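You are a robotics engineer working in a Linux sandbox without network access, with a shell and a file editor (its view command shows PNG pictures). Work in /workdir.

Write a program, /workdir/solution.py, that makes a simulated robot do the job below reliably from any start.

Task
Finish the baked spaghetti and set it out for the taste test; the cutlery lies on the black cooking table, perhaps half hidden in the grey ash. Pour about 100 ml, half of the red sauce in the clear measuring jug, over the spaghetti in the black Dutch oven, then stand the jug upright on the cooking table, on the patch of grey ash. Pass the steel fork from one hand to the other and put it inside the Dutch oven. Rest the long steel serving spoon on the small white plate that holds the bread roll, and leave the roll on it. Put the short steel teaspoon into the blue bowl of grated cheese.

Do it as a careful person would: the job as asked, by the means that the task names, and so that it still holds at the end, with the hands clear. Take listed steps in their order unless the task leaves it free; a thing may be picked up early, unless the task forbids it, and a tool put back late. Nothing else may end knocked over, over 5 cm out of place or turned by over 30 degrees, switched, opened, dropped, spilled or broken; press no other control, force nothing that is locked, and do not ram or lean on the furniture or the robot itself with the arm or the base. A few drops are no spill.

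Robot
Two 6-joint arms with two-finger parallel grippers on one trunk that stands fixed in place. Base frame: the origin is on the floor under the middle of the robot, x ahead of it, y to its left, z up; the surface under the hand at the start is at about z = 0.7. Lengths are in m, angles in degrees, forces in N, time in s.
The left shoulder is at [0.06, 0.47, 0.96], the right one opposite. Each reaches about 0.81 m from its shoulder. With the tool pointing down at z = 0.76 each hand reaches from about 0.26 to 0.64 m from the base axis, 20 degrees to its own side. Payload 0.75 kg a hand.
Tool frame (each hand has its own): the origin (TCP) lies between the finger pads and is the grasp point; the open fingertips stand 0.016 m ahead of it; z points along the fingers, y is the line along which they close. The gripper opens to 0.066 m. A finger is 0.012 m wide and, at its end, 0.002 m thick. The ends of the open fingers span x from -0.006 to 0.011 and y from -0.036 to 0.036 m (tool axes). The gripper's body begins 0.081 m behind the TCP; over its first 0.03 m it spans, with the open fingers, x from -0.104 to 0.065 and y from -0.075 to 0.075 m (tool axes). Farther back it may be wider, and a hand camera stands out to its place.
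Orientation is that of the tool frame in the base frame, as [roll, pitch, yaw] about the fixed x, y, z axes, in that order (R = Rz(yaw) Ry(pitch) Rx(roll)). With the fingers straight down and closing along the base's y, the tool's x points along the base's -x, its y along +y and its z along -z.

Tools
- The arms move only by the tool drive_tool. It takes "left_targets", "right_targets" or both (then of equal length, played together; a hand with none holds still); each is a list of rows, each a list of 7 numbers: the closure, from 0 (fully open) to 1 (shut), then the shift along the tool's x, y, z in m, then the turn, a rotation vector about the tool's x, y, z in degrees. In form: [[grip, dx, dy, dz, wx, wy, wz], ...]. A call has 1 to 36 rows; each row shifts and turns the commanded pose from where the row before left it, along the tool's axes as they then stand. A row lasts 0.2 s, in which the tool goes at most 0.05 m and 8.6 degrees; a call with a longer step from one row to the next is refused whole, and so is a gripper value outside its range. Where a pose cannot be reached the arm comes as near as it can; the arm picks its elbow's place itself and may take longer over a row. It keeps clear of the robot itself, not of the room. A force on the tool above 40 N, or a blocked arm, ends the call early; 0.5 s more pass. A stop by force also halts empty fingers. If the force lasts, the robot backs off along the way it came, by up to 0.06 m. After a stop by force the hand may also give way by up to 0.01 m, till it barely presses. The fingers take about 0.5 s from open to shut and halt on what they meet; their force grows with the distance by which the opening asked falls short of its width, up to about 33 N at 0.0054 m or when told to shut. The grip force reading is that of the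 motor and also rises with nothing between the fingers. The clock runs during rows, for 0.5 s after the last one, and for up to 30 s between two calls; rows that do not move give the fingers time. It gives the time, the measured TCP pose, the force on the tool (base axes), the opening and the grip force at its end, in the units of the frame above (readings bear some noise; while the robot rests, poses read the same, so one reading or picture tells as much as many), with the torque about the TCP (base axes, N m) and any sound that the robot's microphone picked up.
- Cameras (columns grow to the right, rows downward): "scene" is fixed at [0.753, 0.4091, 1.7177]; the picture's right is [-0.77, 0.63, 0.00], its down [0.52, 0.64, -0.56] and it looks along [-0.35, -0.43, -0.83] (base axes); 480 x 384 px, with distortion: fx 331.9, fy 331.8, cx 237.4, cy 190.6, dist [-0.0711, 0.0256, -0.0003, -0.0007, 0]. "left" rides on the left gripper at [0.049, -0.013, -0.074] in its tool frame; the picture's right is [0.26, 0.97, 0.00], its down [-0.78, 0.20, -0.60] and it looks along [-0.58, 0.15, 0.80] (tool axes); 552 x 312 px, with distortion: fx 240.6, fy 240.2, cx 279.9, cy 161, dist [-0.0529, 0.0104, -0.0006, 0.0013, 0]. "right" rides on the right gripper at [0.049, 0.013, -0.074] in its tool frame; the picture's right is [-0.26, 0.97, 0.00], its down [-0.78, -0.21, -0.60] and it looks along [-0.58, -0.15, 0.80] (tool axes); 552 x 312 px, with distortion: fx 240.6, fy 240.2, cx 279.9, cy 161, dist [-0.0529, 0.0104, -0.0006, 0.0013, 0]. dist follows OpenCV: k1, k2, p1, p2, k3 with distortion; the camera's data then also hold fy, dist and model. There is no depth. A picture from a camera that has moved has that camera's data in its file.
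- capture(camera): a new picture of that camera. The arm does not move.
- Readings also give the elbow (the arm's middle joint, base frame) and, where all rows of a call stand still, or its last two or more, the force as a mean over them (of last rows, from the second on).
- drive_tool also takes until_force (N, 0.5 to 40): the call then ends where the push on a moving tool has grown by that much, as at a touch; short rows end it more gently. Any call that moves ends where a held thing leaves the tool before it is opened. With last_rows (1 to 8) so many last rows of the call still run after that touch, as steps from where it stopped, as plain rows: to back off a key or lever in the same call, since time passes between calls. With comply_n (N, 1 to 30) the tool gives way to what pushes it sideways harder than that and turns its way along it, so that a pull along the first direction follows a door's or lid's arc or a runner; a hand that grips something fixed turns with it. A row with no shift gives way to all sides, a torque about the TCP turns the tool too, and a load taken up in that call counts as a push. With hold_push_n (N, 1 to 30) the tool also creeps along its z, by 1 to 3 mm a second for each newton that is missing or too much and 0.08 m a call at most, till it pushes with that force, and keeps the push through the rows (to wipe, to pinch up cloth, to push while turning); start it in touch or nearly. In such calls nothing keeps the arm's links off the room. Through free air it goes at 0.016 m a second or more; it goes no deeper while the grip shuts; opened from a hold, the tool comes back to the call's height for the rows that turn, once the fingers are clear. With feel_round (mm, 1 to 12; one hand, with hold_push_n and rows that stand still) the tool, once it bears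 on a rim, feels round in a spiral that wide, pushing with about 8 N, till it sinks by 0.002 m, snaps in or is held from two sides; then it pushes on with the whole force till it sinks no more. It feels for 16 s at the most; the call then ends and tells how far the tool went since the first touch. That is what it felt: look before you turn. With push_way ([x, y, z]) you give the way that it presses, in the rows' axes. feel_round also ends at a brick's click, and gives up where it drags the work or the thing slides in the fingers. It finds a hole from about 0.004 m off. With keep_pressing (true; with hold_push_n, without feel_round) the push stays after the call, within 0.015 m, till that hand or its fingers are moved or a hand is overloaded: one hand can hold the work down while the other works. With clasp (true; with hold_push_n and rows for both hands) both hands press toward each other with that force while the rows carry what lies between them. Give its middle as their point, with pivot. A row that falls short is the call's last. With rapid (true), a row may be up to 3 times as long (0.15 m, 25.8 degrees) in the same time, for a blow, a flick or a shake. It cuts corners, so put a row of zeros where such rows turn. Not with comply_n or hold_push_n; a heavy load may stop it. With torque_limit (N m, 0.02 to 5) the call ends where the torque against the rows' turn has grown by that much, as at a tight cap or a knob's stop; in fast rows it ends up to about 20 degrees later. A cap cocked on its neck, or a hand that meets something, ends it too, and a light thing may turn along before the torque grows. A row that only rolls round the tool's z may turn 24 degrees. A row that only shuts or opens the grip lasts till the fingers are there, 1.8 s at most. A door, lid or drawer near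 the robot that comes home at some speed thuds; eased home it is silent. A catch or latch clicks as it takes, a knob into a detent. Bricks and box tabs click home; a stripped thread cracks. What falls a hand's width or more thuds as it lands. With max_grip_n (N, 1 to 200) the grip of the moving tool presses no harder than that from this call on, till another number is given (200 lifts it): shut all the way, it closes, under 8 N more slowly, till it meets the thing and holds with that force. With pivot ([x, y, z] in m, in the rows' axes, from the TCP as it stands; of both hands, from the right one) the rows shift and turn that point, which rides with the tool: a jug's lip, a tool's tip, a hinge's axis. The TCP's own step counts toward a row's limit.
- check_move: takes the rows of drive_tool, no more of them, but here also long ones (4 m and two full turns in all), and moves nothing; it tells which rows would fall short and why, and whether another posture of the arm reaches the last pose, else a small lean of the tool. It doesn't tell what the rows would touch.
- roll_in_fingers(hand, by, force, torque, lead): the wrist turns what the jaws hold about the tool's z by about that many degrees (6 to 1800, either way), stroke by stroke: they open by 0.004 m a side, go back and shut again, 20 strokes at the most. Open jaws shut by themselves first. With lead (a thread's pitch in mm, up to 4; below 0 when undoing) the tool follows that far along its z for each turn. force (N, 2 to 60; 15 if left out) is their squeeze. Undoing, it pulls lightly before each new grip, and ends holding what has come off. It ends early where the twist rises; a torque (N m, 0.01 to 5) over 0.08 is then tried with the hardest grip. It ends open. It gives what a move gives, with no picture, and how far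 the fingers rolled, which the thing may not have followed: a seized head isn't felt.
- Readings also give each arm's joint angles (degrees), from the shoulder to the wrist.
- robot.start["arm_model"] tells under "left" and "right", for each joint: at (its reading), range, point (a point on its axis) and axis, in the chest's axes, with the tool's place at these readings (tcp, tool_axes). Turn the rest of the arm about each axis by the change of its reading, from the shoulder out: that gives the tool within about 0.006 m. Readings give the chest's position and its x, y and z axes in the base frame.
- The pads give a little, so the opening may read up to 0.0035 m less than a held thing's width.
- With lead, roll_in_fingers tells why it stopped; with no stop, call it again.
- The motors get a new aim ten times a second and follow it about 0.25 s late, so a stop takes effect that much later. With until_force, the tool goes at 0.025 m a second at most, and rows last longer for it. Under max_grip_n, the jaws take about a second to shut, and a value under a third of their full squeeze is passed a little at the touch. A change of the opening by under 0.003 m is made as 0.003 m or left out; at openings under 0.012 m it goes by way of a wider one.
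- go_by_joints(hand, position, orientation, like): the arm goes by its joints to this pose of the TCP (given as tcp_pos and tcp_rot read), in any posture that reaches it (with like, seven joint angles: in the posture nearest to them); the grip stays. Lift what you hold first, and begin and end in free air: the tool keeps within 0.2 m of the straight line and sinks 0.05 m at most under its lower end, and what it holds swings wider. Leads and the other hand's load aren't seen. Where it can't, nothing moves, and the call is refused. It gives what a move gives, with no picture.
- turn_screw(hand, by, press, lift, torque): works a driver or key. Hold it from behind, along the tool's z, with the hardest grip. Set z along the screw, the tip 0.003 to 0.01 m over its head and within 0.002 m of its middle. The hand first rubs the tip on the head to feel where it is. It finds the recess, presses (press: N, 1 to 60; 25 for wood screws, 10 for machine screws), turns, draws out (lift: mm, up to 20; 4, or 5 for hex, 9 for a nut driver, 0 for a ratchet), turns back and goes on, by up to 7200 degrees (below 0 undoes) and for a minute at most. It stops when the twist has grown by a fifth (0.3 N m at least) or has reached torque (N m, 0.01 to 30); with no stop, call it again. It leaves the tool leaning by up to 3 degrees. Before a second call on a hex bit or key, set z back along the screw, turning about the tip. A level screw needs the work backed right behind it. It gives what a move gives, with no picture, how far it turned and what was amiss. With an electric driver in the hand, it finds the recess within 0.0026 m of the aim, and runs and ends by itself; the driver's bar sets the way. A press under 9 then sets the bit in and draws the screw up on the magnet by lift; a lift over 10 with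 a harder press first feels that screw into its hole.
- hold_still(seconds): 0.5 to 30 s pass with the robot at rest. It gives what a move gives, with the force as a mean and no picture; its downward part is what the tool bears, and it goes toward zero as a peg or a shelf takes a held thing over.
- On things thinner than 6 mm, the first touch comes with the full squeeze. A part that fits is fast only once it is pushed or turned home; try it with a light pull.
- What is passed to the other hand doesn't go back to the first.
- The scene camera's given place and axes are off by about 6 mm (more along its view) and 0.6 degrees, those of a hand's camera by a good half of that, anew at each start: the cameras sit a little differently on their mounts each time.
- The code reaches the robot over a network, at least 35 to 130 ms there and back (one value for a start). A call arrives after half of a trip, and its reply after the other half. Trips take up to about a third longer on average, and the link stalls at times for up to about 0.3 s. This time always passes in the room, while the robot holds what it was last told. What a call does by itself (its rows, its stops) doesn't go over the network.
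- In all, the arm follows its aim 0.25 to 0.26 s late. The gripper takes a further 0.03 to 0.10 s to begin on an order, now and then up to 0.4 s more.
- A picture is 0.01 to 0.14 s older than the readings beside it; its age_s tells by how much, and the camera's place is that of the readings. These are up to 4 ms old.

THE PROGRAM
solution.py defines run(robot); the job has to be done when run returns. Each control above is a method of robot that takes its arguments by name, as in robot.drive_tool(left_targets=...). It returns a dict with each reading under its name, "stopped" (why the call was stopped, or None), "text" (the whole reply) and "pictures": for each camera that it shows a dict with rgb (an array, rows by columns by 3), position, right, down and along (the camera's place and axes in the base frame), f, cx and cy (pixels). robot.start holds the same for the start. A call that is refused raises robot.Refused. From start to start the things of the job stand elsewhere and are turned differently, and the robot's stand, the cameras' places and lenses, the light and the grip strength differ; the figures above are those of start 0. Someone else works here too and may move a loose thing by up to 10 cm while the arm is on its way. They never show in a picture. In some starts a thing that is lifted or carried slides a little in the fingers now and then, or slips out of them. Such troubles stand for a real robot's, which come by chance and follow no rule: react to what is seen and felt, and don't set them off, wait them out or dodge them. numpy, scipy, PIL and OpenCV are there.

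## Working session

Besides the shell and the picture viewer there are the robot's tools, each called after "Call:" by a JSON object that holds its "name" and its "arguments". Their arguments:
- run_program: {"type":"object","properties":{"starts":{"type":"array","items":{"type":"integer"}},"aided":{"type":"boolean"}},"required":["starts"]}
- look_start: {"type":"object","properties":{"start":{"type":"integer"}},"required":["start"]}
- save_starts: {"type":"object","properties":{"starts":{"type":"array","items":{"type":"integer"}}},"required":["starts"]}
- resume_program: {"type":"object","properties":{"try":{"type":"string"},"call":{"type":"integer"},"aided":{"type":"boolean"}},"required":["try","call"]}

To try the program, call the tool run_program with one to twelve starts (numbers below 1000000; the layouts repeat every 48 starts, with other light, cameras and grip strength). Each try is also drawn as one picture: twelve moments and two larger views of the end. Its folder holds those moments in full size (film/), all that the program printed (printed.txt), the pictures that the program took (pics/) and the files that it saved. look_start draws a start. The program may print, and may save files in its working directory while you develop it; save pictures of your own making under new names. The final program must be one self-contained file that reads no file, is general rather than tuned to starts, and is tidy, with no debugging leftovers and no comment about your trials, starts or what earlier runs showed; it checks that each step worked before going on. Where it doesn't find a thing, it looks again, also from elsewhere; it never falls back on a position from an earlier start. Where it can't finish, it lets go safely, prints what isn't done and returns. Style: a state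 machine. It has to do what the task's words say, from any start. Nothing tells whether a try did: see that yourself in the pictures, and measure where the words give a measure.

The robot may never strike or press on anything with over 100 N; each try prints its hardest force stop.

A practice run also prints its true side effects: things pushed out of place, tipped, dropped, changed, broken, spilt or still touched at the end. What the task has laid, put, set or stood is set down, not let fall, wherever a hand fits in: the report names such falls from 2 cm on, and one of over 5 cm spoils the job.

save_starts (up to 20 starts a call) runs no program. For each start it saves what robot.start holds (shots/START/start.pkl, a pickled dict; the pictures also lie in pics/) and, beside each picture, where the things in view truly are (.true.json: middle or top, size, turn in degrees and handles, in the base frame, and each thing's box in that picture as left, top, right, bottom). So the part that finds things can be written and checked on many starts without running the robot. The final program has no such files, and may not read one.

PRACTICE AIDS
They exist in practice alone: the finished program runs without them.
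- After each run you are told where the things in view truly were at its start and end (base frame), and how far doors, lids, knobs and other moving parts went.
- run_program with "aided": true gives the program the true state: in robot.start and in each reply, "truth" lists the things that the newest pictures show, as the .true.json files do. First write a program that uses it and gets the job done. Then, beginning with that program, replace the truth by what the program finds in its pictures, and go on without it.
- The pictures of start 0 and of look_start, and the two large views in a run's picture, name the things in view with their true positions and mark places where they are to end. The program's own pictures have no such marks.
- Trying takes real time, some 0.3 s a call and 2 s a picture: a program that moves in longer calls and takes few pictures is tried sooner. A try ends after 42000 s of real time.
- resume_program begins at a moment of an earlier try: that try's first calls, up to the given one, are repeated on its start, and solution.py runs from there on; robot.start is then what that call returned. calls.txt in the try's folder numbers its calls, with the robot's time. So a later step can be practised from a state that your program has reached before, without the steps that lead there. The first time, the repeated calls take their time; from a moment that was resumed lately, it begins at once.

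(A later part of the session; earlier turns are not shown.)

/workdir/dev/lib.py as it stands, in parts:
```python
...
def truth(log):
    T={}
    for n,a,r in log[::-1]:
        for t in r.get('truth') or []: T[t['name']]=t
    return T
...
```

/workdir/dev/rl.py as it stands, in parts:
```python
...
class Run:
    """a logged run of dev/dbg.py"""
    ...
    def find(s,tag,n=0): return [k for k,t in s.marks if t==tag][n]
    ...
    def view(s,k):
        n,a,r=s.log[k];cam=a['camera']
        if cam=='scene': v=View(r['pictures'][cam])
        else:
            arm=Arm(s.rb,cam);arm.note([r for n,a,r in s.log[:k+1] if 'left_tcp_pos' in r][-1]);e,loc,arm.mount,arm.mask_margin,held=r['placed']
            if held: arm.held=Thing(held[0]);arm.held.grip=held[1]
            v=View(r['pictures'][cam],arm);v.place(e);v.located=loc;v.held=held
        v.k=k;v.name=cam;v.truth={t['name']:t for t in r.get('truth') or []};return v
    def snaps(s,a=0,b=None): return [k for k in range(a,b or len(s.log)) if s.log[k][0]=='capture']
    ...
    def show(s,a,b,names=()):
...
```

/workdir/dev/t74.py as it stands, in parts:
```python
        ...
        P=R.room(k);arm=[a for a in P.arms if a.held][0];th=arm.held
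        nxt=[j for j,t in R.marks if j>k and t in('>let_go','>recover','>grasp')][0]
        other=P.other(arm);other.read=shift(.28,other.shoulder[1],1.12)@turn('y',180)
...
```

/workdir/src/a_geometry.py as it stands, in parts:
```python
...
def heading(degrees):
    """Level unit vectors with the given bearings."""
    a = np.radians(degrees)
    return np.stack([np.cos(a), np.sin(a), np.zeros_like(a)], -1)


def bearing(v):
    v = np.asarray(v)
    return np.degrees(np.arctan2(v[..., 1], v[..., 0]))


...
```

Call:
{"name": "run_program", "arguments": {"starts": [164,182,71,200,206,208,211,223,224,228,232,236], "aided": true}}

```text
start 164: the program ran to its end; ended at 368 s after 176 calls; force stops 0; side effects: none; picture: runs/036_start164/film.png
truly, at the start (base frame, m): measuring jug middle [0.315, 0.02, 0.772], turned 180.0 degrees; dutch oven middle [0.428, -0.26, 0.777], turned 4.0 degrees; cooking table coal spot top [0.45, 0.23, 0.7], turned -90.0 degrees; fork middle [0.338, 0.426, 0.711], turned -9.0 degrees; serving spoon middle [0.41, 0.16, 0.711], turned 0.0 degrees; bread plate middle [0.53, 0.05, 0.71], turned -90.0 degrees; teaspoon middle [0.39, 0.278, 0.707], turned 73.0 degrees; parmesan bowl middle [0.585, 0.314, 0.728], turned -138.0 degrees; wire bail middle [0.424, -0.165, 0.835], turned to -0.0 degrees (shut 0.0, open 90.0); baked spaghetti serving middle [0.367, -0.167, 0.769]; cheesy meatball middle [0.293, -0.262, 0.799]; baked spaghetti serving middle [0.331, -0.206, 0.767]; baked spaghetti serving middle [0.418, -0.151, 0.768]; cheesy meatball middle [0.476, -0.143, 0.79]; baked spaghetti serving middle [0.403, -0.223, 0.77]; baked spaghetti serving middle [0.316, -0.262, 0.769]
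truly, at the end (base frame, m): measuring jug middle [0.431, 0.308, 0.772], turned 59.0 degrees; dutch oven middle [0.428, -0.26, 0.777], turned 4.0 degrees; cooking table coal spot top [0.45, 0.23, 0.7], turned -90.0 degrees; fork middle [0.422, -0.271, 0.799], turned -178.0 degrees; serving spoon middle [0.482, 0.061, 0.725], turned -75.0 degrees; bread plate middle [0.53, 0.05, 0.71], turned -90.0 degrees; teaspoon middle [0.561, 0.293, 0.75], turned 46.0 degrees; parmesan bowl middle [0.585, 0.314, 0.728], turned -138.0 degrees; cheesy meatball middle [0.32, -0.324, 0.801]; cheesy meatball middle [0.336, -0.355, 0.792]; plain meatball middle [0.296, -0.294, 0.791]; cheesy meatball middle [0.293, -0.262, 0.799]; baked spaghetti serving middle [0.37, -0.353, 0.765]; cheesy meatball middle [0.449, -0.387, 0.786]; baked spaghetti serving middle [0.326, -0.313, 0.768]; baked spaghetti serving middle [0.439, -0.367, 0.768]
truly, parts that move: wire bail turns from 0 (shut) to 90 (open) degrees: -0 at the start, -0 to -0 on the way, -0 at the end
LAY_CUTLERY: the teaspoon is not where it was
The job is done.
su maro maro taju po stju stju ch tafo pafo lacu ch lacu ch lacu re se lacu ch fi left 110 keep 110 real 732

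start 182: the program ran to its end; ended at 424 s after 210 calls; force stops 0; side effects: none; picture: runs/036_start182/film.png
truly, at the start (base frame, m): measuring jug middle [0.315, -0.03, 0.772], turned 180.0 degrees; dutch oven middle [0.448, -0.279, 0.777], turned -90.0 degrees; cooking table coal spot top [0.45, 0.18, 0.7], turned -90.0 degrees; fork middle [0.381, 0.358, 0.711], turned 158.0 degrees; serving spoon middle [0.41, 0.11, 0.711], turned 0.0 degrees; bread plate middle [0.53, 0.0, 0.71], turned -90.0 degrees; teaspoon middle [0.407, 0.212, 0.707], turned 145.0 degrees; parmesan bowl middle [0.574, 0.238, 0.728], turned 179.0 degrees; cheesy meatball middle [0.392, -0.168, 0.802]; cheesy meatball middle [0.36, -0.182, 0.793]; plain meatball middle [0.423, -0.145, 0.791]; cheesy meatball middle [0.456, -0.145, 0.8]; baked spaghetti serving middle [0.403, -0.174, 0.768]; baked spaghetti serving middle [0.36, -0.216, 0.765]; baked spaghetti serving middle [0.454, -0.167, 0.769]; cheesy meatball middle [0.32, -0.292, 0.787]
truly, at the end (base frame, m): measuring jug middle [0.458, 0.194, 0.772], turned -27.0 degrees; dutch oven middle [0.448, -0.279, 0.777], turned -90.0 degrees; cooking table coal spot top [0.45, 0.18, 0.7], turned -90.0 degrees; fork middle [0.45, -0.275, 0.796], turned 179.0 degrees; serving spoon middle [0.484, -0.027, 0.725], turned -30.0 degrees; bread plate middle [0.53, 0.0, 0.71], turned -90.0 degrees; teaspoon middle [0.575, 0.212, 0.748], turned 108.0 degrees; parmesan bowl middle [0.574, 0.238, 0.728], turned 179.0 degrees; cheesy meatball middle [0.383, -0.376, 0.787]; cheesy meatball middle [0.32, -0.292, 0.787]; plain meatball middle [0.449, -0.398, 0.788]; baked spaghetti serving middle [0.387, -0.366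, 0.766]; baked spaghetti serving middle [0.341, -0.283, 0.768]; baked spaghetti serving middle [0.41, -0.301, 0.77]; baked spaghetti serving middle [0.474, -0.385, 0.765]; baked spaghetti serving middle [0.469, -0.323, 0.767]
truly, parts that move: wire bail turns from 0 (shut) to 90 (open) degrees: -0 at the start, -0 to -0 on the way, -0 at the end
POUR: the jug has slipped out of the right hand
The job is done.
su maro maro maro taju po re se taju po stju stju ch tafo pafo lacu ch lacu ch lacu ch fi left 111 keep 111 real 1051

start 71: the program ran to its end; ended at 384 s after 176 calls; force stops 0; side effects: none; picture: runs/036_start71/film.png
truly, at the start (base frame, m): measuring jug middle [0.365, -0.08, 0.772], turned 180.0 degrees; dutch oven middle [0.517, -0.354, 0.777], turned 94.0 degrees; cooking table coal spot top [0.5, 0.13, 0.7], turned -90.0 degrees; fork middle [0.369, 0.249, 0.711], turned -122.0 degrees; serving spoon middle [0.46, 0.06, 0.711], turned 0.0 degrees; bread plate middle [0.58, -0.05, 0.71], turned -90.0 degrees; teaspoon middle [0.419, 0.12, 0.707], turned 3.0 degrees; parmesan bowl middle [0.617, 0.226, 0.728], turned 8.0 degrees; cheesy meatball middle [0.399, -0.306, 0.79]; wire bail middle [0.422, -0.358, 0.835], turned to -0.0 degrees (shut 0.0, open 90.0); baked spaghetti serving middle [0.42, -0.301, 0.763]; plain meatball middle [0.512, -0.231, 0.787]; baked spaghetti serving middle [0.484, -0.251, 0.765]; baked spaghetti serving middle [0.408, -0.364, 0.768]; baked spaghetti serving middle [0.494, -0.312, 0.767]; cheesy meatball middle [0.576, -0.253, 0.787]
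truly, at the end (base frame, m): measuring jug middle [0.487, 0.192, 0.772], turned 118.0 degrees; dutch oven middle [0.517, -0.354, 0.777], turned 94.0 degrees; cooking table coal spot top [0.5, 0.13, 0.7], turned -90.0 degrees; fork middle [0.508, -0.364, 0.798], turned -180.0 degrees; serving spoon middle [0.532, -0.049, 0.725], turned -61.0 degrees; bread plate middle [0.58, -0.05, 0.71], turned -90.0 degrees; teaspoon middle [0.629, 0.198, 0.749], turned 102.0 degrees; parmesan bowl middle [0.617, 0.226, 0.728], turned 8.0 degrees; wire bail middle [0.422, -0.358, 0.835], turned to -0.0 degrees (shut 0.0, open 90.0); baked spaghetti serving middle [0.424, -0.416, 0.769]; cheesy meatball middle [0.399, -0.306, 0.79]; baked spaghetti serving middle [0.408, -0.364, 0.768]; baked spaghetti serving middle [0.463, -0.451, 0.767]; cheesy meatball middle [0.519, -0.489, 0.799]; baked spaghetti serving middle [0.48, -0.379, 0.77]; baked spaghetti serving middle [0.42, -0.301, 0.763]
truly, parts that move: wire bail turns from 0 (shut) to 90 (open) degrees: -0 at the start, -0 to -0 on the way, -0 at the end
The job is done.
su maro maro taju po stju stju ch tafo pafo lacu ch lacu ch lacu ch fi left 109 keep 109 real 752

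start 200: the program ran to its end; ended at 435 s after 209 calls; force stops 0; side effects: none; picture: runs/036_start200/film.png
truly, at the start (base frame, m): measuring jug middle [0.379, -0.01, 0.772], turned -78.0 degrees; dutch oven middle [0.498, -0.37, 0.777], turned -4.0 degrees; cooking table coal spot top [0.5, 0.13, 0.7], turned -90.0 degrees; fork middle [0.419, 0.325, 0.711], turned 15.0 degrees; serving spoon middle [0.428, 0.14, 0.711], turned 176.0 degrees; bread plate middle [0.58, -0.05, 0.71], turned -90.0 degrees; teaspoon middle [0.386, 0.244, 0.707], turned -9.0 degrees; parmesan bowl middle [0.601, 0.32, 0.728], turned 176.0 degrees; wire bail middle [0.507, -0.275, 0.835], turned to -0.0 degrees (shut 0.0, open 90.0); cheesy meatball middle [0.364, -0.353, 0.799]; baked spaghetti serving middle [0.45, -0.269, 0.769]; baked spaghetti serving middle [0.409, -0.303, 0.767]; plain meatball middle [0.363, -0.385, 0.791]; baked spaghetti serving middle [0.503, -0.261, 0.768]; baked spaghetti serving middle [0.387, -0.356, 0.769]; baked spaghetti serving middle [0.479, -0.33, 0.77]
truly, at the end (base frame, m): measuring jug middle [0.548, 0.165, 0.772], turned -60.0 degrees; dutch oven middle [0.498, -0.37, 0.777], turned -4.0 degrees; cooking table coal spot top [0.5, 0.13, 0.7], turned -90.0 degrees; fork middle [0.488, -0.368, 0.796], turned -180.0 degrees; serving spoon middle [0.538, -0.024, 0.725], turned 31.0 degrees; bread plate middle [0.58, -0.05, 0.71], turned -90.0 degrees; teaspoon middle [0.618, 0.294, 0.749], turned 123.0 degrees; parmesan bowl middle [0.601, 0.32, 0.728], turned 176.0 degrees; cheesy meatball middle [0.382, -0.418, 0.801]; cheesy meatball middle [0.394, -0.451, 0.792]; plain meatball middle [0.363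, -0.385, 0.791]; cheesy meatball middle [0.364, -0.353, 0.799]; baked spaghetti serving middle [0.389, -0.408, 0.768]; baked spaghetti serving middle [0.428, -0.454, 0.765]; baked spaghetti serving middle [0.387, -0.356, 0.769]; baked spaghetti serving middle [0.458, -0.389, 0.771]
truly, parts that move: wire bail turns from 0 (shut) to 90 (open) degrees: -0 at the start, -0 to -0 on the way, -0 at the end
LAY_CUTLERY: the teaspoon has slipped out of the left hand
The job is done.
su maro maro taju po stju stju ch tafo pafo lacu ch lacu ch lacu re se lacu ch fi left 109 keep 109 real 865

start 206: the program ran to its end; ended at 337 s after 169 calls; force stops 0; side effects: none; picture: runs/036_start206/film.png
truly, at the start (base frame, m): measuring jug middle [0.325, -0.025, 0.772], turned -27.0 degrees; dutch oven middle [0.439, -0.404, 0.777], turned -179.0 degrees; cooking table coal spot top [0.45, 0.18, 0.7], turned -90.0 degrees; fork middle [0.325, 0.327, 0.711], turned -170.0 degrees; serving spoon middle [0.397, 0.175, 0.711], turned -173.0 degrees; bread plate middle [0.53, 0.0, 0.71], turned -90.0 degrees; teaspoon middle [0.33, 0.265, 0.707], turned 0.0 degrees; parmesan bowl middle [0.532, 0.352, 0.728], turned 157.0 degrees; cheesy meatball middle [0.341, -0.34, 0.787]; baked spaghetti serving middle [0.434, -0.297, 0.768]; baked spaghetti serving middle [0.352, -0.344, 0.766]; baked spaghetti serving middle [0.417, -0.365, 0.77]; bread roll middle [0.53, 0.0, 0.73]; baked spaghetti serving middle [0.501, -0.315, 0.765]; plain meatball middle [0.316, -0.402, 0.787]; cheesy meatball middle [0.55, -0.346, 0.801]
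truly, at the end (base frame, m): measuring jug middle [0.49, 0.186, 0.772], turned -32.0 degrees; dutch oven middle [0.439, -0.404, 0.777], turned -179.0 degrees; cooking table coal spot top [0.45, 0.18, 0.7], turned -90.0 degrees; fork middle [0.454, -0.407, 0.794], turned 177.0 degrees; serving spoon middle [0.507, -0.041, 0.725], turned 120.0 degrees; bread plate middle [0.53, 0.0, 0.71], turned -90.0 degrees; teaspoon middle [0.539, 0.321, 0.749], turned 106.0 degrees; parmesan bowl middle [0.532, 0.352, 0.728], turned 157.0 degrees; wire bail middle [0.438, -0.499, 0.835], turned to -0.0 degrees (shut 0.0, open 90.0); plain meatball middle [0.316, -0.402, 0.787]; cheesy meatball middle [0.384, -0.519, 0.79]; baked spaghetti serving middle [0.334, -0.431, 0.765]; cheesy meatball middle [0.341, -0.34, 0.787]; baked spaghetti serving middle [0.381, -0.498, 0.763]; baked spaghetti serving middle [0.396, -0.425, 0.767]; baked spaghetti serving middle [0.352, -0.344, 0.766]
truly, parts that move: wire bail turns from 0 (shut) to 90 (open) degrees: -0 at the start, -0 to -0 on the way, -0 at the end
The job is done.
su maro maro taju po stju stju ch tafo pafo lacu ch lacu ch lacu ch fi left 108 keep 108 real 720

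start 208: the program ran to its end; ended at 328 s after 171 calls; force stops 0; side effects: none; picture: runs/036_start208/film.png
truly, at the start (base frame, m): measuring jug middle [0.344, -0.056, 0.772], turned 5.0 degrees; dutch oven middle [0.409, -0.35, 0.777], turned 2.0 degrees; cooking table coal spot top [0.45, 0.18, 0.7], turned -90.0 degrees; fork middle [0.333, 0.359, 0.711], turned 21.0 degrees; serving spoon middle [0.376, 0.141, 0.711], turned -7.0 degrees; bread plate middle [0.53, 0.0, 0.71], turned -90.0 degrees; teaspoon middle [0.33, 0.265, 0.707], turned 0.0 degrees; parmesan bowl middle [0.573, 0.295, 0.728], turned 33.0 degrees; wire bail middle [0.409, -0.255, 0.835], turned to -0.0 degrees (shut 0.0, open 90.0); cheesy meatball middle [0.462, -0.234, 0.79]; baked spaghetti serving middle [0.351, -0.254, 0.769]; baked spaghetti serving middle [0.403, -0.241, 0.768]; baked spaghetti serving middle [0.314, -0.293, 0.767]; baked spaghetti serving middle [0.466, -0.255, 0.763]; baked spaghetti serving middle [0.386, -0.312, 0.77]; cheesy meatball middle [0.274, -0.346, 0.799]
truly, at the end (base frame, m): measuring jug middle [0.479, 0.222, 0.772], turned -29.0 degrees; dutch oven middle [0.409, -0.35, 0.777], turned 2.0 degrees; cooking table coal spot top [0.45, 0.18, 0.7], turned -90.0 degrees; fork middle [0.409, -0.348, 0.796], turned -178.0 degrees; serving spoon middle [0.481, 0.013, 0.725], turned -75.0 degrees; bread plate middle [0.53, 0.0, 0.71], turned -90.0 degrees; teaspoon middle [0.556, 0.322, 0.75], turned -60.0 degrees; parmesan bowl middle [0.573, 0.295, 0.728], turned 33.0 degrees; cheesy meatball middle [0.299, -0.41, 0.801]; cheesy meatball middle [0.314, -0.441, 0.792]; plain meatball middle [0.276, -0.379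, 0.791]; cheesy meatball middle [0.274, -0.346, 0.799]; baked spaghetti serving middle [0.305, -0.399, 0.768]; baked spaghetti serving middle [0.348, -0.44, 0.765]; cheesy meatball middle [0.425, -0.478, 0.786]; baked spaghetti serving middle [0.297, -0.348, 0.769]
truly, parts that move: wire bail turns from 0 (shut) to 90 (open) degrees: -0 at the start, -0 to -0 on the way, -0 at the end
The job is done.
su maro maro taju po stju stju ch tafo pafo lacu ch lacu ch lacu ch fi left 109 keep 109 real 643

start 211: the program ran to its end; ended at 469 s after 218 calls; force stops 0; side effects: none; picture: runs/036_start211/film.png
truly, at the start (base frame, m): measuring jug middle [0.339, 0.044, 0.772], turned 6.0 degrees; dutch oven middle [0.426, -0.289, 0.777], turned 94.0 degrees; cooking table coal spot top [0.45, 0.23, 0.7], turned -90.0 degrees; fork middle [0.35, 0.434, 0.711], turned 165.0 degrees; serving spoon middle [0.439, 0.208, 0.711], turned 163.0 degrees; bread plate middle [0.53, 0.05, 0.71], turned -90.0 degrees; teaspoon middle [0.404, 0.334, 0.707], turned 0.0 degrees; parmesan bowl middle [0.573, 0.359, 0.728], turned -112.0 degrees; plain meatball middle [0.421, -0.166, 0.787]; cheesy meatball middle [0.308, -0.241, 0.79]; baked spaghetti serving middle [0.393, -0.186, 0.765]; wire bail middle [0.331, -0.293, 0.835], turned to -0.0 degrees (shut 0.0, open 90.0); baked spaghetti serving middle [0.329, -0.236, 0.763]; cheesy meatball middle [0.485, -0.188, 0.787]; baked spaghetti serving middle [0.403, -0.247, 0.767]; baked spaghetti serving middle [0.481, -0.198, 0.766]
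truly, at the end (base frame, m): measuring jug middle [0.534, 0.233, 0.772], turned -31.0 degrees; dutch oven middle [0.426, -0.289, 0.777], turned 94.0 degrees; cooking table coal spot top [0.45, 0.23, 0.7], turned -90.0 degrees; fork middle [0.436, -0.296, 0.798], turned 180.0 degrees; serving spoon middle [0.487, 0.078, 0.725], turned 31.0 degrees; bread plate middle [0.53, 0.05, 0.71], turned -90.0 degrees; teaspoon middle [0.581, 0.329, 0.749], turned 119.0 degrees; parmesan bowl middle [0.573, 0.359, 0.728], turned -112.0 degrees; wire bail middle [0.331, -0.293, 0.835], turned to -0.0 degrees (shut 0.0, open 90.0); cheesy meatball middle [0.428, -0.424, 0.799]; baked spaghetti serving middle [0.373, -0.386, 0.767]; baked spaghetti serving middle [0.333, -0.351, 0.769]; plain meatball middle [0.461, -0.421, 0.791]; baked spaghetti serving middle [0.428, -0.401, 0.769]; cheesy meatball middle [0.49, -0.396, 0.801]; baked spaghetti serving middle [0.317, -0.3, 0.768]
truly, parts that move: wire bail turns from 0 (shut) to 90 (open) degrees: -0 at the start, -0 to -0 on the way, -0 at the end
TAKE_JUG: the jug has slipped out of the left hand
The job is done.
su maro maro taju re se taju po stju stju ch tafo pafo lacu ch lacu ch lacu ch fi left 107 keep 107 real 1082

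start 223: the program ran to its end; ended at 415 s after 223 calls; force stops 0; side effects: none; picture: runs/036_start223/film.png
truly, at the start (base frame, m): measuring jug middle [0.39, -0.008, 0.772], turned 8.0 degrees; dutch oven middle [0.505, -0.353, 0.777], turned -128.0 degrees; cooking table coal spot top [0.5, 0.18, 0.7], turned -90.0 degrees; fork middle [0.426, 0.35, 0.711], turned 171.0 degrees; serving spoon middle [0.46, 0.11, 0.711], turned 0.0 degrees; bread plate middle [0.58, 0.0, 0.71], turned -90.0 degrees; teaspoon middle [0.373, 0.237, 0.707], turned 130.0 degrees; parmesan bowl middle [0.646, 0.269, 0.728], turned 66.0 degrees; cheesy meatball middle [0.396, -0.284, 0.786]; cheesy meatball middle [0.496, -0.222, 0.792]; baked spaghetti serving middle [0.418, -0.29, 0.768]; cheesy meatball middle [0.529, -0.23, 0.801]; baked spaghetti serving middle [0.475, -0.248, 0.765]; cheesy meatball middle [0.393, -0.389, 0.787]; baked spaghetti serving middle [0.534, -0.242, 0.768]; plain meatball middle [0.568, -0.232, 0.791]
truly, at the end (base frame, m): measuring jug middle [0.389, 0.001, 0.772], turned 9.0 degrees; dutch oven middle [0.505, -0.353, 0.777], turned -128.0 degrees; cooking table coal spot top [0.5, 0.18, 0.7], turned -90.0 degrees; fork middle [0.426, 0.35, 0.711], turned 171.0 degrees; serving spoon middle [0.46, 0.11, 0.711], turned 0.0 degrees; bread plate middle [0.58, 0.0, 0.71], turned -90.0 degrees; teaspoon middle [0.373, 0.237, 0.707], turned 130.0 degrees; parmesan bowl middle [0.646, 0.269, 0.728], turned 66.0 degrees; cheesy meatball middle [0.393, -0.389, 0.787]; plain meatball middle [0.426, -0.448, 0.787]; baked spaghetti serving middle [0.403, -0.383, 0.766]; cheesy meatball middle [0.396, -0.284, 0.786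]; baked spaghetti serving middle [0.46, -0.452, 0.765]; baked spaghetti serving middle [0.461, -0.346, 0.77]; wire bail middle [0.578, -0.414, 0.835], turned to -0.0 degrees (shut 0.0, open 90.0); baked spaghetti serving middle [0.418, -0.29, 0.768]
truly, parts that move: wire bail turns from 0 (shut) to 90 (open) degrees: -0 at the start, -0 to -0 on the way, -0 at the end
Not done: pouring the sauce, passing the fork, placing the jug, placing the fork, placing the serving spoon, placing the teaspoon
su maro maro maro maro maro maro maro maro maro maro maro maro fi left 200 keep 0 real 741

start 224: the program ran to its end; ended at 400 s after 190 calls; force stops 0; side effects: none; picture: runs/036_start224/film.png
truly, at the start (base frame, m): measuring jug middle [0.367, -0.041, 0.772], turned -91.0 degrees; dutch oven middle [0.401, -0.379, 0.777], turned -78.0 degrees; cooking table coal spot top [0.45, 0.18, 0.7], turned -90.0 degrees; fork middle [0.442, 0.374, 0.711], turned -2.0 degrees; serving spoon middle [0.41, 0.11, 0.711], turned 0.0 degrees; bread plate middle [0.53, 0.0, 0.71], turned -90.0 degrees; teaspoon middle [0.388, 0.237, 0.707], turned -143.0 degrees; parmesan bowl middle [0.567, 0.271, 0.728], turned 33.0 degrees; cheesy meatball middle [0.379, -0.246, 0.799]; plain meatball middle [0.348, -0.254, 0.791]; cheesy meatball middle [0.321, -0.282, 0.801]; baked spaghetti serving middle [0.382, -0.269, 0.769]; cheesy meatball middle [0.294, -0.303, 0.792]; baked spaghetti serving middle [0.334, -0.286, 0.768]; baked spaghetti serving middle [0.44, -0.275, 0.767]; baked spaghetti serving middle [0.301, -0.336, 0.765]
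truly, at the end (base frame, m): measuring jug middle [0.489, 0.195, 0.772], turned -23.0 degrees; dutch oven middle [0.401, -0.379, 0.777], turned -78.0 degrees; cooking table coal spot top [0.45, 0.18, 0.7], turned -90.0 degrees; fork middle [0.408, -0.378, 0.794], turned 177.0 degrees; serving spoon middle [0.486, -0.022, 0.725], turned -30.0 degrees; bread plate middle [0.53, 0.0, 0.71], turned -90.0 degrees; teaspoon middle [0.576, 0.236, 0.751], turned 104.0 degrees; parmesan bowl middle [0.567, 0.271, 0.728], turned 33.0 degrees; cheesy meatball middle [0.279, -0.419, 0.786]; cheesy meatball middle [0.358, -0.488, 0.787]; baked spaghetti serving middle [0.297, -0.406, 0.768]; baked spaghetti serving middle [0.36, -0.477, 0.766]; plain meatball middle [0.424, -0.5, 0.787]; baked spaghetti serving middle [0.368, -0.409, 0.77]; cheesy meatball middle [0.294, -0.303, 0.792]; cheesy meatball middle [0.321, -0.282, 0.801]
truly, parts that move: wire bail turns from 0 (shut) to 90 (open) degrees: -0 at the start, -0 to -0 on the way, -0 at the end
TAKE_FORK: the fork is not where it was
The job is done.
su maro maro taju po stju stju ch tafo re se tafo pafo lacu ch lacu ch lacu ch fi left 112 keep 112 real 895

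start 228: the program ran to its end; ended at 408 s after 191 calls; force stops 0; side effects: none; picture: runs/036_start228/film.png
truly, at the start (base frame, m): measuring jug middle [0.388, 0.022, 0.772], turned 12.0 degrees; dutch oven middle [0.468, -0.267, 0.777], turned 177.0 degrees; cooking table coal spot top [0.5, 0.23, 0.7], turned -90.0 degrees; fork middle [0.388, 0.376, 0.711], turned -177.0 degrees; serving spoon middle [0.444, 0.224, 0.711], turned -179.0 degrees; bread plate middle [0.58, 0.05, 0.71], turned -90.0 degrees; teaspoon middle [0.449, 0.325, 0.707], turned -4.0 degrees; parmesan bowl middle [0.613, 0.357, 0.728], turned -173.0 degrees; cheesy meatball middle [0.374, -0.197, 0.787]; cheesy meatball middle [0.461, -0.138, 0.786]; baked spaghetti serving middle [0.384, -0.202, 0.766]; plain meatball middle [0.345, -0.258, 0.787]; baked spaghetti serving middle [0.469, -0.16, 0.768]; baked spaghetti serving middle [0.448, -0.227, 0.77]; baked spaghetti serving middle [0.362, -0.288, 0.765]; baked spaghetti serving middle [0.424, -0.285, 0.767]
truly, at the end (base frame, m): measuring jug middle [0.54, 0.195, 0.772], turned -154.0 degrees; dutch oven middle [0.468, -0.267, 0.777], turned 177.0 degrees; cooking table coal spot top [0.5, 0.23, 0.7], turned -90.0 degrees; fork middle [0.477, -0.269, 0.794], turned 176.0 degrees; serving spoon middle [0.563, 0.005, 0.726], turned 135.0 degrees; bread plate middle [0.58, 0.05, 0.71], turned -90.0 degrees; teaspoon middle [0.626, 0.329, 0.749], turned 119.0 degrees; parmesan bowl middle [0.613, 0.357, 0.728], turned -173.0 degrees; wire bail middle [0.461, -0.362, 0.835], turned to -0.0 degrees (shut 0.0, open 90.0); cheesy meatball middle [0.406, -0.378, 0.79]; baked spaghetti serving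 middle [0.404, -0.357, 0.763]; plain meatball middle [0.345, -0.258, 0.787]; baked spaghetti serving middle [0.362, -0.287, 0.765]; baked spaghetti serving middle [0.466, -0.377, 0.768]; baked spaghetti serving middle [0.424, -0.285, 0.767]
truly, parts that move: wire bail turns from 0 (shut) to 90 (open) degrees: -0 at the start, -0 to -0 on the way, -0 at the end
The job is done.
su maro maro taju taju po stju stju ch tafo pafo lacu ch lacu ch lacu ch fi left 111 keep 111 real 806

start 232: the program ran to its end; ended at 433 s after 172 calls; force stops 0; side effects: measuring jug tipped; spilled 26 ml or g; measuring jug was dropped, not set down; something was spilt; picture: runs/036_start232/film.png
truly, at the start (base frame, m): measuring jug middle [0.339, -0.001, 0.772], turned -6.0 degrees; dutch oven middle [0.391, -0.321, 0.777], turned 80.0 degrees; cooking table coal spot top [0.45, 0.18, 0.7], turned -90.0 degrees; fork middle [0.452, 0.385, 0.711], turned -172.0 degrees; serving spoon middle [0.41, 0.11, 0.711], turned 0.0 degrees; bread plate middle [0.53, 0.0, 0.71], turned -90.0 degrees; teaspoon middle [0.403, 0.232, 0.707], turned -23.0 degrees; parmesan bowl middle [0.56, 0.261, 0.728], turned -167.0 degrees; cheesy meatball middle [0.288, -0.246, 0.79]; wire bail middle [0.298, -0.302, 0.835], turned to -0.0 degrees (shut 0.0, open 90.0); plain meatball middle [0.416, -0.2, 0.787]; baked spaghetti serving middle [0.384, -0.213, 0.765]; baked spaghetti serving middle [0.31, -0.247, 0.763]; baked spaghetti serving middle [0.378, -0.275, 0.767]; cheesy meatball middle [0.473, -0.237, 0.787]; baked spaghetti serving middle [0.283, -0.305, 0.768]
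truly, at the end (base frame, m): measuring jug middle [0.448, -0.044, 0.768], turned -64.0 degrees; dutch oven middle [0.391, -0.321, 0.777], turned 80.0 degrees; cooking table coal spot top [0.45, 0.18, 0.7], turned -90.0 degrees; fork middle [0.452, 0.385, 0.711], turned -172.0 degrees; serving spoon middle [0.41, 0.11, 0.711], turned 0.0 degrees; bread plate middle [0.531, 0.001, 0.71], turned -89.0 degrees; teaspoon middle [0.321, 0.279, 0.707], turned 105.0 degrees; parmesan bowl middle [0.56, 0.261, 0.728], turned -167.0 degrees; cheesy meatball middle [0.36, -0.453, 0.799]; wire bail middle [0.298, -0.302, 0.835], turned to -0.0 degrees (shut 0.0, open 90.0); plain meatball middle [0.392, -0.457, 0.791]; cheesy meatball middle [0.427, -0.441, 0.801]; baked spaghetti serving middle [0.316, -0.403, 0.767]; baked spaghetti serving middle [0.366, -0.43, 0.769]; baked spaghetti serving middle [0.286, -0.358, 0.769]; cheesy meatball middle [0.461, -0.433, 0.792]
truly, parts that move: wire bail turns from 0 (shut) to 90 (open) degrees: -0 at the start, -0 to -0 on the way, -0 at the end
POUR: the jug has slipped out of the right hand
SEEK: the jug was not found
SURVEY: the jug was not found
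SURVEY: the jug was not found
SURVEY: the jug was not found
Not done: pouring the sauce, passing the fork, placing the jug, placing the fork, placing the serving spoon, placing the teaspoon
su maro maro taju po re se re su re su re su re fi left 200 keep 0 real 7332

start 236: the program ran to its end; ended at 486 s after 234 calls; force stops 0; side effects: none; picture: runs/036_start236/film.png
truly, at the start (base frame, m): measuring jug middle [0.336, 0.019, 0.772], turned 3.0 degrees; dutch oven middle [0.47, -0.351, 0.777], turned 146.0 degrees; cooking table coal spot top [0.45, 0.18, 0.7], turned -90.0 degrees; fork middle [0.36, 0.33, 0.711], turned 0.0 degrees; serving spoon middle [0.401, 0.147, 0.711], turned 3.0 degrees; bread plate middle [0.53, 0.0, 0.71], turned -90.0 degrees; teaspoon middle [0.327, 0.286, 0.707], turned 179.0 degrees; parmesan bowl middle [0.59, 0.365, 0.728], turned -9.0 degrees; cheesy meatball middle [0.426, -0.242, 0.787]; plain meatball middle [0.37, -0.279, 0.787]; baked spaghetti serving middle [0.433, -0.252, 0.766]; cheesy meatball middle [0.531, -0.238, 0.786]; baked spaghetti serving middle [0.368, -0.313, 0.765]; baked spaghetti serving middle [0.527, -0.26, 0.768]; baked spaghetti serving middle [0.474, -0.307, 0.77]; bread roll middle [0.53, 0.0, 0.73]
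truly, at the end (base frame, m): measuring jug middle [0.504, 0.236, 0.772], turned -27.0 degrees; dutch oven middle [0.47, -0.351, 0.777], turned 146.0 degrees; cooking table coal spot top [0.45, 0.18, 0.7], turned -90.0 degrees; fork middle [0.477, -0.355, 0.799], turned -176.0 degrees; serving spoon middle [0.498, 0.027, 0.725], turned -75.0 degrees; bread plate middle [0.543, 0.014, 0.71], turned -97.0 degrees; teaspoon middle [0.567, 0.387, 0.75], turned -45.0 degrees; parmesan bowl middle [0.59, 0.365, 0.728], turned -8.0 degrees; wire bail middle [0.415, -0.429, 0.835], turned to -0.0 degrees (shut 0.0, open 90.0); cheesy meatball middle [0.36, -0.414, 0.79]; baked spaghetti serving middle [0.369, -0.395, 0.763]; baked spaghetti serving middle [0.411, -0.443, 0.768]; plain meatball middle [0.37, -0.279, 0.787]; baked spaghetti serving middle [0.461, -0.462, 0.769]; baked spaghetti serving middle [0.368, -0.313, 0.765]; baked spaghetti serving middle [0.423, -0.344, 0.767]
truly, parts that move: wire bail turns from 0 (shut) to 90 (open) degrees: -0 at the start, -0 to -0 on the way, -0 at the end
POUR: the jug has slipped out of the right hand
The job is done.
su maro maro taju taju po re se taju po stju stju ch tafo pafo lacu ch lacu ch lacu ch fi left 98 keep 98 real 1872
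```

```bash
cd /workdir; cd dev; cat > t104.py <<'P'
from rl import *
for run in ('036_start232','036_start182','036_start236','036_start211'):
    R=Run(run);k=R.find('>recover');a=[m for m,t in R.marks if t=='>grasp' and m<k][-1]
    m=R.log[a][2];p=m['things']['jug'][0];t=R.view(R.snaps(0,a)[-1]).truth['measuring jug']
    print(run,'est',p[:2,3]*1e3,round(bearing(p[:3,0])),'true',(np.array(t['centre'])-.015*heading(t['yaw']))[:2]*1e3,t['yaw'])
    R.show(a,k+1,('measuring jug',))
P
export OMP_NUM_THREADS=1 OPENBLAS_NUM_THREADS=1; python3 t104.py; grep -n "def ash_plan" -A36 ../src/ee_plans.py; sed -n 264,288p ../src/ee_plans.py
```

```text
036_start232 est [319.6   1.6] -7 true [324.1   0.6] -6.0
79 >grasp
80 driv r 1 [398  -6 809] [-1 -3  5] 0.048  
81 <grasp
82 driv r 8 [394 -12 820] [ -2  -2 -12] 0.0478  
83 driv r 5 [396  -9 835] [  5   6 -11] 0.0478  
84 driv r 4 [397  -7 843] [ 10  15 -11] 0.0478  
85 <take
86 <take_jug
87 >pour
88 driv r 29 [377 -45 991] [4 4 3] 0.0 stopped in row 7 (right hand): the held thing left the tool; the commanded pose is now the measured one 
89 go_b r 0 [377 -45 991] [14 19  5] 0.0  
90 >recover
036_start182 est [327.7 -31.6] 179 true [330. -30.] 180.0
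112 >grasp
113 driv r 1 [250 -21 809] [0 1 8] 0.0477  
114 <grasp
115 driv r 8 [247 -24 832] [  1   1 -13] 0.0475  
116 driv r 4 [249 -22 843] [  0   1 -13] 0.0475  
117 <take
118 <take_jug
119 >pour
120 driv r 20 [236  -1 922] [1 2 0] 0.0 stopped in row 4 (right hand): the held thing left the tool; the commanded pose is now the measured one 
121 go_b r 0 [237  -2 922] [-2 -9 -6] 0.0  
122 >recover
036_start236 est [313.3 -27.9] -5 true [320.1 -25.7] -5.0
127 >grasp
128 driv r 1 [396 -28 814] [14 17  0] 0.0479  
129 <grasp
130 driv r 8 [394 -31 841] [ -2  -3 -12] 0.0472  
131 driv r 4 [396 -28 854] [10 13 -9] 0.0472  
132 <take
133 <take_jug
134 >pour
135 driv r 25 [398 -69 965] [-4 -6 -3] 0.0 stopped in row 7 (right hand): the held thing left the tool; the commanded pose is now the measured one 
136 go_b r 0 [398 -69 962] [16 18  4] 0.0  
137 >recover
036_start211 est [314.3  41. ] 6 true [324.1  42.4] 6.0
102 >grasp
103 driv l 1 [355  84 825] [-1  3  6] 0.0027  
104 <grasp
105 driv l 7 [353  86 856] [  2  -1 -14] 0.0027  
106 <take
107 >put
108 driv l 6 [360  12 868] [  8 -11   1] 0.0 stopped in row 6 (left hand): the held thing left the tool; the commanded pose is now the measured one 
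109 go_b l 0 [360  12 868] [  7 -10   0] 0.0  
110 >recover
213:    def ash_plan(self, ash):
214-        """The poses on the ash in which the jug leaves all cutlery within reach, with their costs;
215-        and a piece of cutlery with its move, if one has to be set aside first."""
216-        jug, pieces, (spots, spot_costs) = self.things["jug"], self.loose_pieces(), ash
217-        poses, costs, spot = self.places(jug, spots, pieces)
218-        with jug.supposed_at(None):
219-            takers = [self.takers(piece) for piece in pieces]
220-            barred = sum(self.home_barred(piece, poses) for piece in pieces if piece.name != "fork")
221-        costs = np.where(barred, np.inf, costs + spot_costs[spot])
222-        tolls = [self.tolls(piece, grips, piece.pose[None], poses) for piece, grips in zip(pieces, takers)]
223-        places = poses, costs + sum(toll[0] for toll in tolls)
224-
225-        def best_stand():
226-            with jug.supposed_at(None):
227-                return self.best_move(jug, [self.left], GRIPS["jug"], poses, costs + sum(toll.min(0) for toll in tolls), pieces)
228-
229-        best = best_stand()
230-        if best and best.cost < sum(toll.min() for toll in tolls) + costs.min() + self.SETTING_ASIDE + 1:
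231-            return places, None
232-        asides = [self.moves_aside(piece) for piece in pieces]
233-        for k, moves in enumerate(asides):
234-            after = self.tolls(pieces[k], takers[k], np.array([move.goal for move in moves]).reshape(-1, 4, 4), poses)
235-            tolls[k] = np.vstack([tolls[k], after + np.array([move.cost + self.SETTING_ASIDE for move in moves])[:, None]])
236-        best = best_stand()
237-        for piece, moves, toll in zip(pieces, asides, tolls) if best else ():
238-            choice = toll[:, np.argmin(sum(apart(poses, best.goal)))].argmin()
239-            if choice:
240-                return places, (piece, moves[choice - 1])
241-        return places, None if best else self.clearing_move()
242-
243-    # places in between
244-
245-    def best_pick(self, thing, takers):
246-        """The cheapest way for one of the takers to pick a thing up, or None."""
247-        moves = [Move(cost, arm, grip, None) for arm, grips in takers.items()
248-                 for grip, cost in zip(grips.poses, self.picking_costs(arm, thing, grips))]
249-        return min((move for move in moves if np.isfinite(move.cost)), key=lambda move: move.cost, default=None)
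    def clearing_move(self):
        """A thing that bars a piece of cutlery, with the move that sets it aside; or None."""
        jug = self.things["jug"]
        for thing in filter(self.barred, self.loose_pieces()):
            for other in self.loose_pieces(but=thing) + [jug] * (jug.standing and not jug.done):
                if self.bars(other, thing):
                    places = self.stopovers(jug, {self.left: GRIPS["jug"]}) if other is jug else self.free_places(other)
                    move = self.best_move(other, self.arms, GRIPS[other.name], *places)
                    if move:
                        return other, move
        return None

    def free_places(self, thing):
        """Poses in which a thing can be put down for a while, and their costs. They leave room to grip the loose cutlery."""
        corner, step = self.table.centre[:2], 0.04 if thing.name == "teaspoon" else 0.022
        spots = level_grid((corner[0] + 0.03, -0.16), corner + (TABLE_DEPTH - 0.03, -0.025), step, TABLE_Z).reshape(-1, 3)
        poses, costs, _ = self.places(thing, spots)
        for piece in self.loose_pieces(but=thing):
            gap = np.linalg.norm(carry(poses, thing.shape.rough) - piece.centre, axis=-1).min(-1)
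            costs += np.where(gap > 0.028 + self.margin, np.maximum(0.05 - gap, 0) / 0.01, np.inf)
        distance, angle = apart(poses, thing.pose)
        if thing.grip is not None and thing.grip[2, 2] > 0:
            poses = raised(poses, 0.008) @ FORK_ON_ITS_FACE
        return poses, costs + distance / 0.2 + angle / 180
```

```bash
cd /workdir && sed -n 1,212p src/ee_plans.py
```

```text
# ------------------------------------------------------------------ plans

Move = namedtuple("Move", "cost arm grip goal")


class Planner(Room):
    """Chooses where things are put, by which arm and with which grip."""

    HOVER = 0.008
    POURING_HEIGHT = 0.885
    SETTING_ASIDE = 3.0

    def __init__(self, arms):
        super().__init__(arms)
        self.fork_passed = False

    def loose_pieces(self, but=None):
        """The cutlery that still lies on the table."""
        return [thing for thing in map(self.things.get, CUTLERY) if thing.standing and not thing.done and thing is not but]

    def picking_costs(self, arm, thing, grips):
        return grips.costs + self.difficulty(arm, thing.pose @ grips.poses, grips.opening, (thing,))

    def putting_costs(self, arm, poses, grips, ignore):
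        """A thing that is in the hand already may sit a little otherwise than planned, so it is allowed less room."""
        return self.difficulty(arm, raised(poses, self.HOVER), grips.release, ignore, 0.4 if arm.held is ignore[0] else 1.0)

    def best_move(self, thing, arms, grips, goals, costs, ignore=()):
        """The cheapest way to bring a thing to one of the goals, or None. A thing that is nowhere is picked up at no cost."""
        best = Move(np.inf, None, None, None)
        for arm in arms:
            if thing.pose is None:
                poses, first = grips.poses, grips.costs
            elif arm.held is thing:
                poses, first = thing.grip[None], np.zeros(1)
            elif thing.standing and not arm.held:
                poses, first = grips.poses, self.picking_costs(arm, thing, grips)
            else:
                continue
            total = (first[:, None] + costs).ravel()
            order = cheapest(total, 30000)
            order = order[arm.leeway(arm.joints(goals[order % len(goals)] @ poses[order // len(goals)])) > -6]
            for part in np.array_split(order, len(order) // 300 + 1):
                if not len(part) or total[part[0]] > best.cost - 0.3:
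                    break
                grip, goal = poses[part // len(goals)], goals[part % len(goals)]
                full = total[part] + self.putting_costs(arm, goal @ grip, arm.grips if arm.held is thing else grips, (thing, *ignore))
                if full.min() < best.cost:
                    best = Move(full.min(), arm, grip[full.argmin()], goal[full.argmin()])
        return best if best.arm else None

    def room_costs(self, thing, poses, ignore=()):
        """The cost of leaving a thing in each of the poses, for its nearness to other things there and on the way down."""
        points = carry(poses, thing.shape.rough)
        if thing.name in CUTLERY:
            points = np.concatenate([points, points + 0.115 * UP], -2)
        gap = self.gaps(self.obstacles((thing, *ignore)), points, 0.0).min(-1)
        for other in self.things.values():
            if other.standing and other.shape.radius and other not in (thing, *ignore):
                gap = np.minimum(gap, np.linalg.norm((points - other.centre)[..., :2], axis=-1).min(-1) - other.shape.radius + 0.01)
        return np.where(gap > 0.005 + self.margin, np.maximum(0.03 - gap, 0) / 0.01, np.inf)

    def places(self, thing, spots, ignore=()):
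        """Poses in which a thing has room at the given spots of the table, their costs and their spots' numbers."""
        spot, yaw = combinations(np.arange(len(spots)), np.arange(0, 360, 30 if thing.shape.radius else 15))
        poses = lying(spots[spot, 0], spots[spot, 1], yaw)
        foot = carry(poses, thing.shape.rough[thing.shape.rough[:, 2] < 0.025])
        inside = self.inset(foot).min(-1) > (0.015 if thing.shape.radius else 0.004)
        costs = self.room_costs(thing, poses[inside], ignore) + np.maximum(0.07 - self.inset(poses[inside, :3, 3]), 0) / 0.03
        return tuple(values[np.isfinite(costs)] for values in (poses[inside], costs, spot[inside]))

    # cutlery

    def homes(self, thing):
        """The poses in which a piece of cutlery may be left at its place, and their costs."""
        name, rests = HOMES[thing.name]
        holder, roll = self.things[name], self.things["roll"]
        poses = holder.pose @ rests
        costs = self.room_costs(thing, poses, (holder, roll))
        if name == "plate":
            costs += np.maximum(0.015 - cKDTree(roll.points()).query(carry(poses, thing.shape.surface))[0].min(-1), 0) / 0.004
        return poses[np.isfinite(costs)], costs[np.isfinite(costs)]

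    def endings(self, thing, arm, grips):
        """The costs of leaving a piece of cutlery by each grip (rows) in each of its poses at home (columns)."""
        goals, costs = self.homes(thing)
        return grips.costs[:, None] + costs + self.putting_costs(arm, goals @ grips.poses[:, None], grips, (thing,))

    def useful_grips(self, thing, arm, grips):
        """The grips by which an arm can bring a piece of cutlery home."""
        return grips.priced(self.endings(thing, arm, grips).min(1, initial=np.inf))

    def takers(self, thing):
        """The arms that may pick up a piece of cutlery, each with its grips."""
        if thing.name == "fork" and not self.fork_passed:
            return {self.left: GRIPS["fork"]}
        return {arm: self.useful_grips(thing, arm, GRIPS[thing.name]) for arm in self.layers(thing)}

    def layers(self, thing):
        """The arms that may bring a piece of cutlery home."""
        return [self.right] if thing.name == "fork" else self.arms

    def handover(self):
        """The move of the right hand that takes the fork from the left, or None. Its goal is the fork's pose then."""
        fork = self.left.held
        grips = self.useful_grips(fork, self.right, PASSING_GRIPS)
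        giving, taking = hand_balls(GRIPS["fork"].release), hand_balls(grips.opening)
        gaps = np.array([(cdist(carry(grip, taking[:, :3]), carry(fork.grip, giving[:, :3])) - taking[:, 3:] - giving[:, 3]).min()
                         for grip in grips.poses])
        grips = grips.priced(np.where(gaps > 0.008, grips.costs + np.maximum(0.025 - gaps, 0) / 0.004, np.inf))

        x, y, z, yaw, roll = combinations((0.32, 0.38, 0.44), (-0.06, 0.03, 0.12), np.arange(0.86, 1.08, 0.04),
                                          (-20, 0, 20, 160, 180, 200), (80, 95))
        poses = shift(x, y, z) @ turn("z", yaw) @ turn("x", -roll * np.sign(heading(yaw)[:, 0]))
        free = self.clearance(self.left, poses @ fork.grip, self.obstacles(), load=self.left.load) > 0.035
        poses, costs = poses[free], ((z - 0.86) / 0.06 + np.abs(y - 0.03) / 0.1 + np.abs(x - 0.38) / 0.1)[free]
        costs += self.difficulty(self.left, poses @ fork.grip, GRIPS["fork"].release, ())
        best, tree = None, self.obstacles()
        for grip, cost in zip(grips.poses, grips.costs):
            total = cost + costs + self.difficulty(self.right, poses @ grip, grips.opening, ())
            total[self.free_space(self.right, poses @ grip, tree, grips.opening) < 0.035] = np.inf
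            if total.min(initial=np.inf) < (best.cost if best else np.inf):
                best = Move(total.min(), self.right, grip, poses[total.argmin()])
        return best

    # the jug

    def pouring_poses(self, direction, tilts):
        """Poses of the jug that keep its lip over the middle of the oven, and all of it above the rim."""
        poses = turn("z", direction + 180) @ turn("y", -np.asarray(tilts, float)) @ shift(-Gauge.SPOUT)
        lowest = carry(poses, SHAPES["jug"].rough)[..., 2].min(-1)
        return shift(*self.things["oven"].centre[:2], self.POURING_HEIGHT - lowest) @ poses

    def pouring_direction(self, grip):
        """The cost and the bearing of the best direction to pour in with a grip."""
        arm, jug = self.right, self.things["jug"]
        tree, load = self.obstacles((jug,)), carry(inverse(grip), jug.shape.rough)
        best = (np.inf, None)
        for direction in range(0, 360, 10):
            path = self.pouring_poses(direction, np.arange(0, 93, 4)) @ grip
            q = arm.joints(arm.as_read(path))
            if arm.leeway(q).min() > 1 and np.abs(np.diff(q, axis=0)).max() < 18:
                gap = self.clearance(arm, path, tree, POURING_GRIPS.release, load).min()
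                cost = np.maximum(15 - arm.leeway(q).min(), 0) / 4 + np.maximum(0.03 - gap, 0) / 0.004 + np.abs(q[-1] - q[0]).sum() / 200
                best = min(best, (cost, direction)) if gap > 0.018 else best
        return best

    def pouring_grips(self):
        return POURING_GRIPS.priced(POURING_GRIPS.costs + [self.pouring_direction(grip)[0] for grip in POURING_GRIPS.poses])

    def standing_grips(self, poses, costs):
        """The grips by which the left hand can stand the jug in one of the cheapest poses that allow it."""
        grips, ignore = GRIPS["jug"], (self.things["jug"], *self.loose_pieces())
        order, endings = cheapest(costs, len(costs)), np.full(len(grips.costs), np.inf)
        for part in np.array_split(order, len(order) // 60 + 1):
            if len(part) and np.isfinite(endings).sum() < 8:
                totals = costs[part] + self.putting_costs(self.left, poses[part] @ grips.poses[:, None], grips, ignore)
                endings = np.minimum(endings, totals.min(1))
        return grips.priced(endings)

    def hindered(self, thing, pose, arm, grip, jugs):
        """Whether the jug, standing in each of the poses `jugs`, would be in the way of a piece of cutlery
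        or of the hand that grips it."""
        centres, radii = arm.balls(self.ways_out(pose @ grip), GRIPS[thing.name].opening)
        piece = carry(pose, thing.shape.rough)
        balls = np.vstack([centres.reshape(-1, 3), piece]) - TABLE_Z * UP
        radii = np.r_[np.tile(radii, len(centres)), np.zeros(len(piece))] + 0.006 + self.margin
        low = balls[:, 2] - radii < SHAPES["jug"].height
        body = cdist(jugs[:, :2, 3], balls[low, :2]) < radii[low] + np.interp(balls[low, 2], (0, 0.11, 0.145), (0.049, 0.058, 0.072))
        handle = cdist(jugs[:, :2, 3] + 0.093 * jugs[:, :2, 0], balls[low, :2]) < radii[low] + 0.014
        return (body | handle).any(1)

    def home_barred(self, thing, jugs):
        """Whether the jug, standing in each of the poses, would bar all ways of leaving a piece of cutlery at home."""
        barred, grips, (goals, _) = np.ones(len(jugs), bool), GRIPS[thing.name], self.homes(thing)
        for arm in self.arms:
            for k in cheapest(self.endings(thing, arm, grips).ravel(), 300):
                if barred.any():
                    barred[barred] = self.hindered(thing, goals[k % len(goals)], arm, grips.poses[k // len(goals)], jugs[barred])
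        return barred

    def tolls(self, thing, takers, poses, jugs):
        """The cost of picking a piece of cutlery up from each of the poses (rows),
        with the jug standing in each of the poses `jugs` (columns)."""
        result = np.full((len(poses), len(jugs)), np.inf)
        for arm, grips in takers.items():
            for k in cheapest(grips.costs, 20):
                costs = grips.costs[k] + self.difficulty(arm, poses @ grips.poses[k], grips.opening, (thing, self.things["jug"]))
                for row, pose, cost in zip(result, poses, costs):
                    better = np.flatnonzero(row > cost + 1)
                    if len(better):
                        row[better[~self.hindered(thing, pose, arm, grips.poses[k], jugs[better])]] = cost
        return result

    def moves_aside(self, thing):
        """Moves of a piece of cutlery to free places: the cheapest ones and a sample of the rest."""
        goals, costs = self.free_places(thing)
        order = np.argsort(costs)
        order = np.r_[order[:80], order[80::len(order) // 120 + 1]]
        grips, moves = GRIPS[thing.name], {}
        for arm in self.arms:
            picking = self.picking_costs(arm, thing, grips)
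            for k in cheapest(picking, 0 if arm.held else 16):
                rows = [row for row in order if row not in moves or moves[row].cost > picking[k] + costs[row] + 1]
                totals = picking[k] + costs[rows] + self.putting_costs(arm, goals[rows] @ grips.poses[k], grips, (thing,))
                for row, total in zip(rows, totals):
                    if total < (moves[row].cost if row in moves else np.inf):
                        moves[row] = Move(total, arm, grips.poses[k], goals[row])
        return list(moves.values())
```

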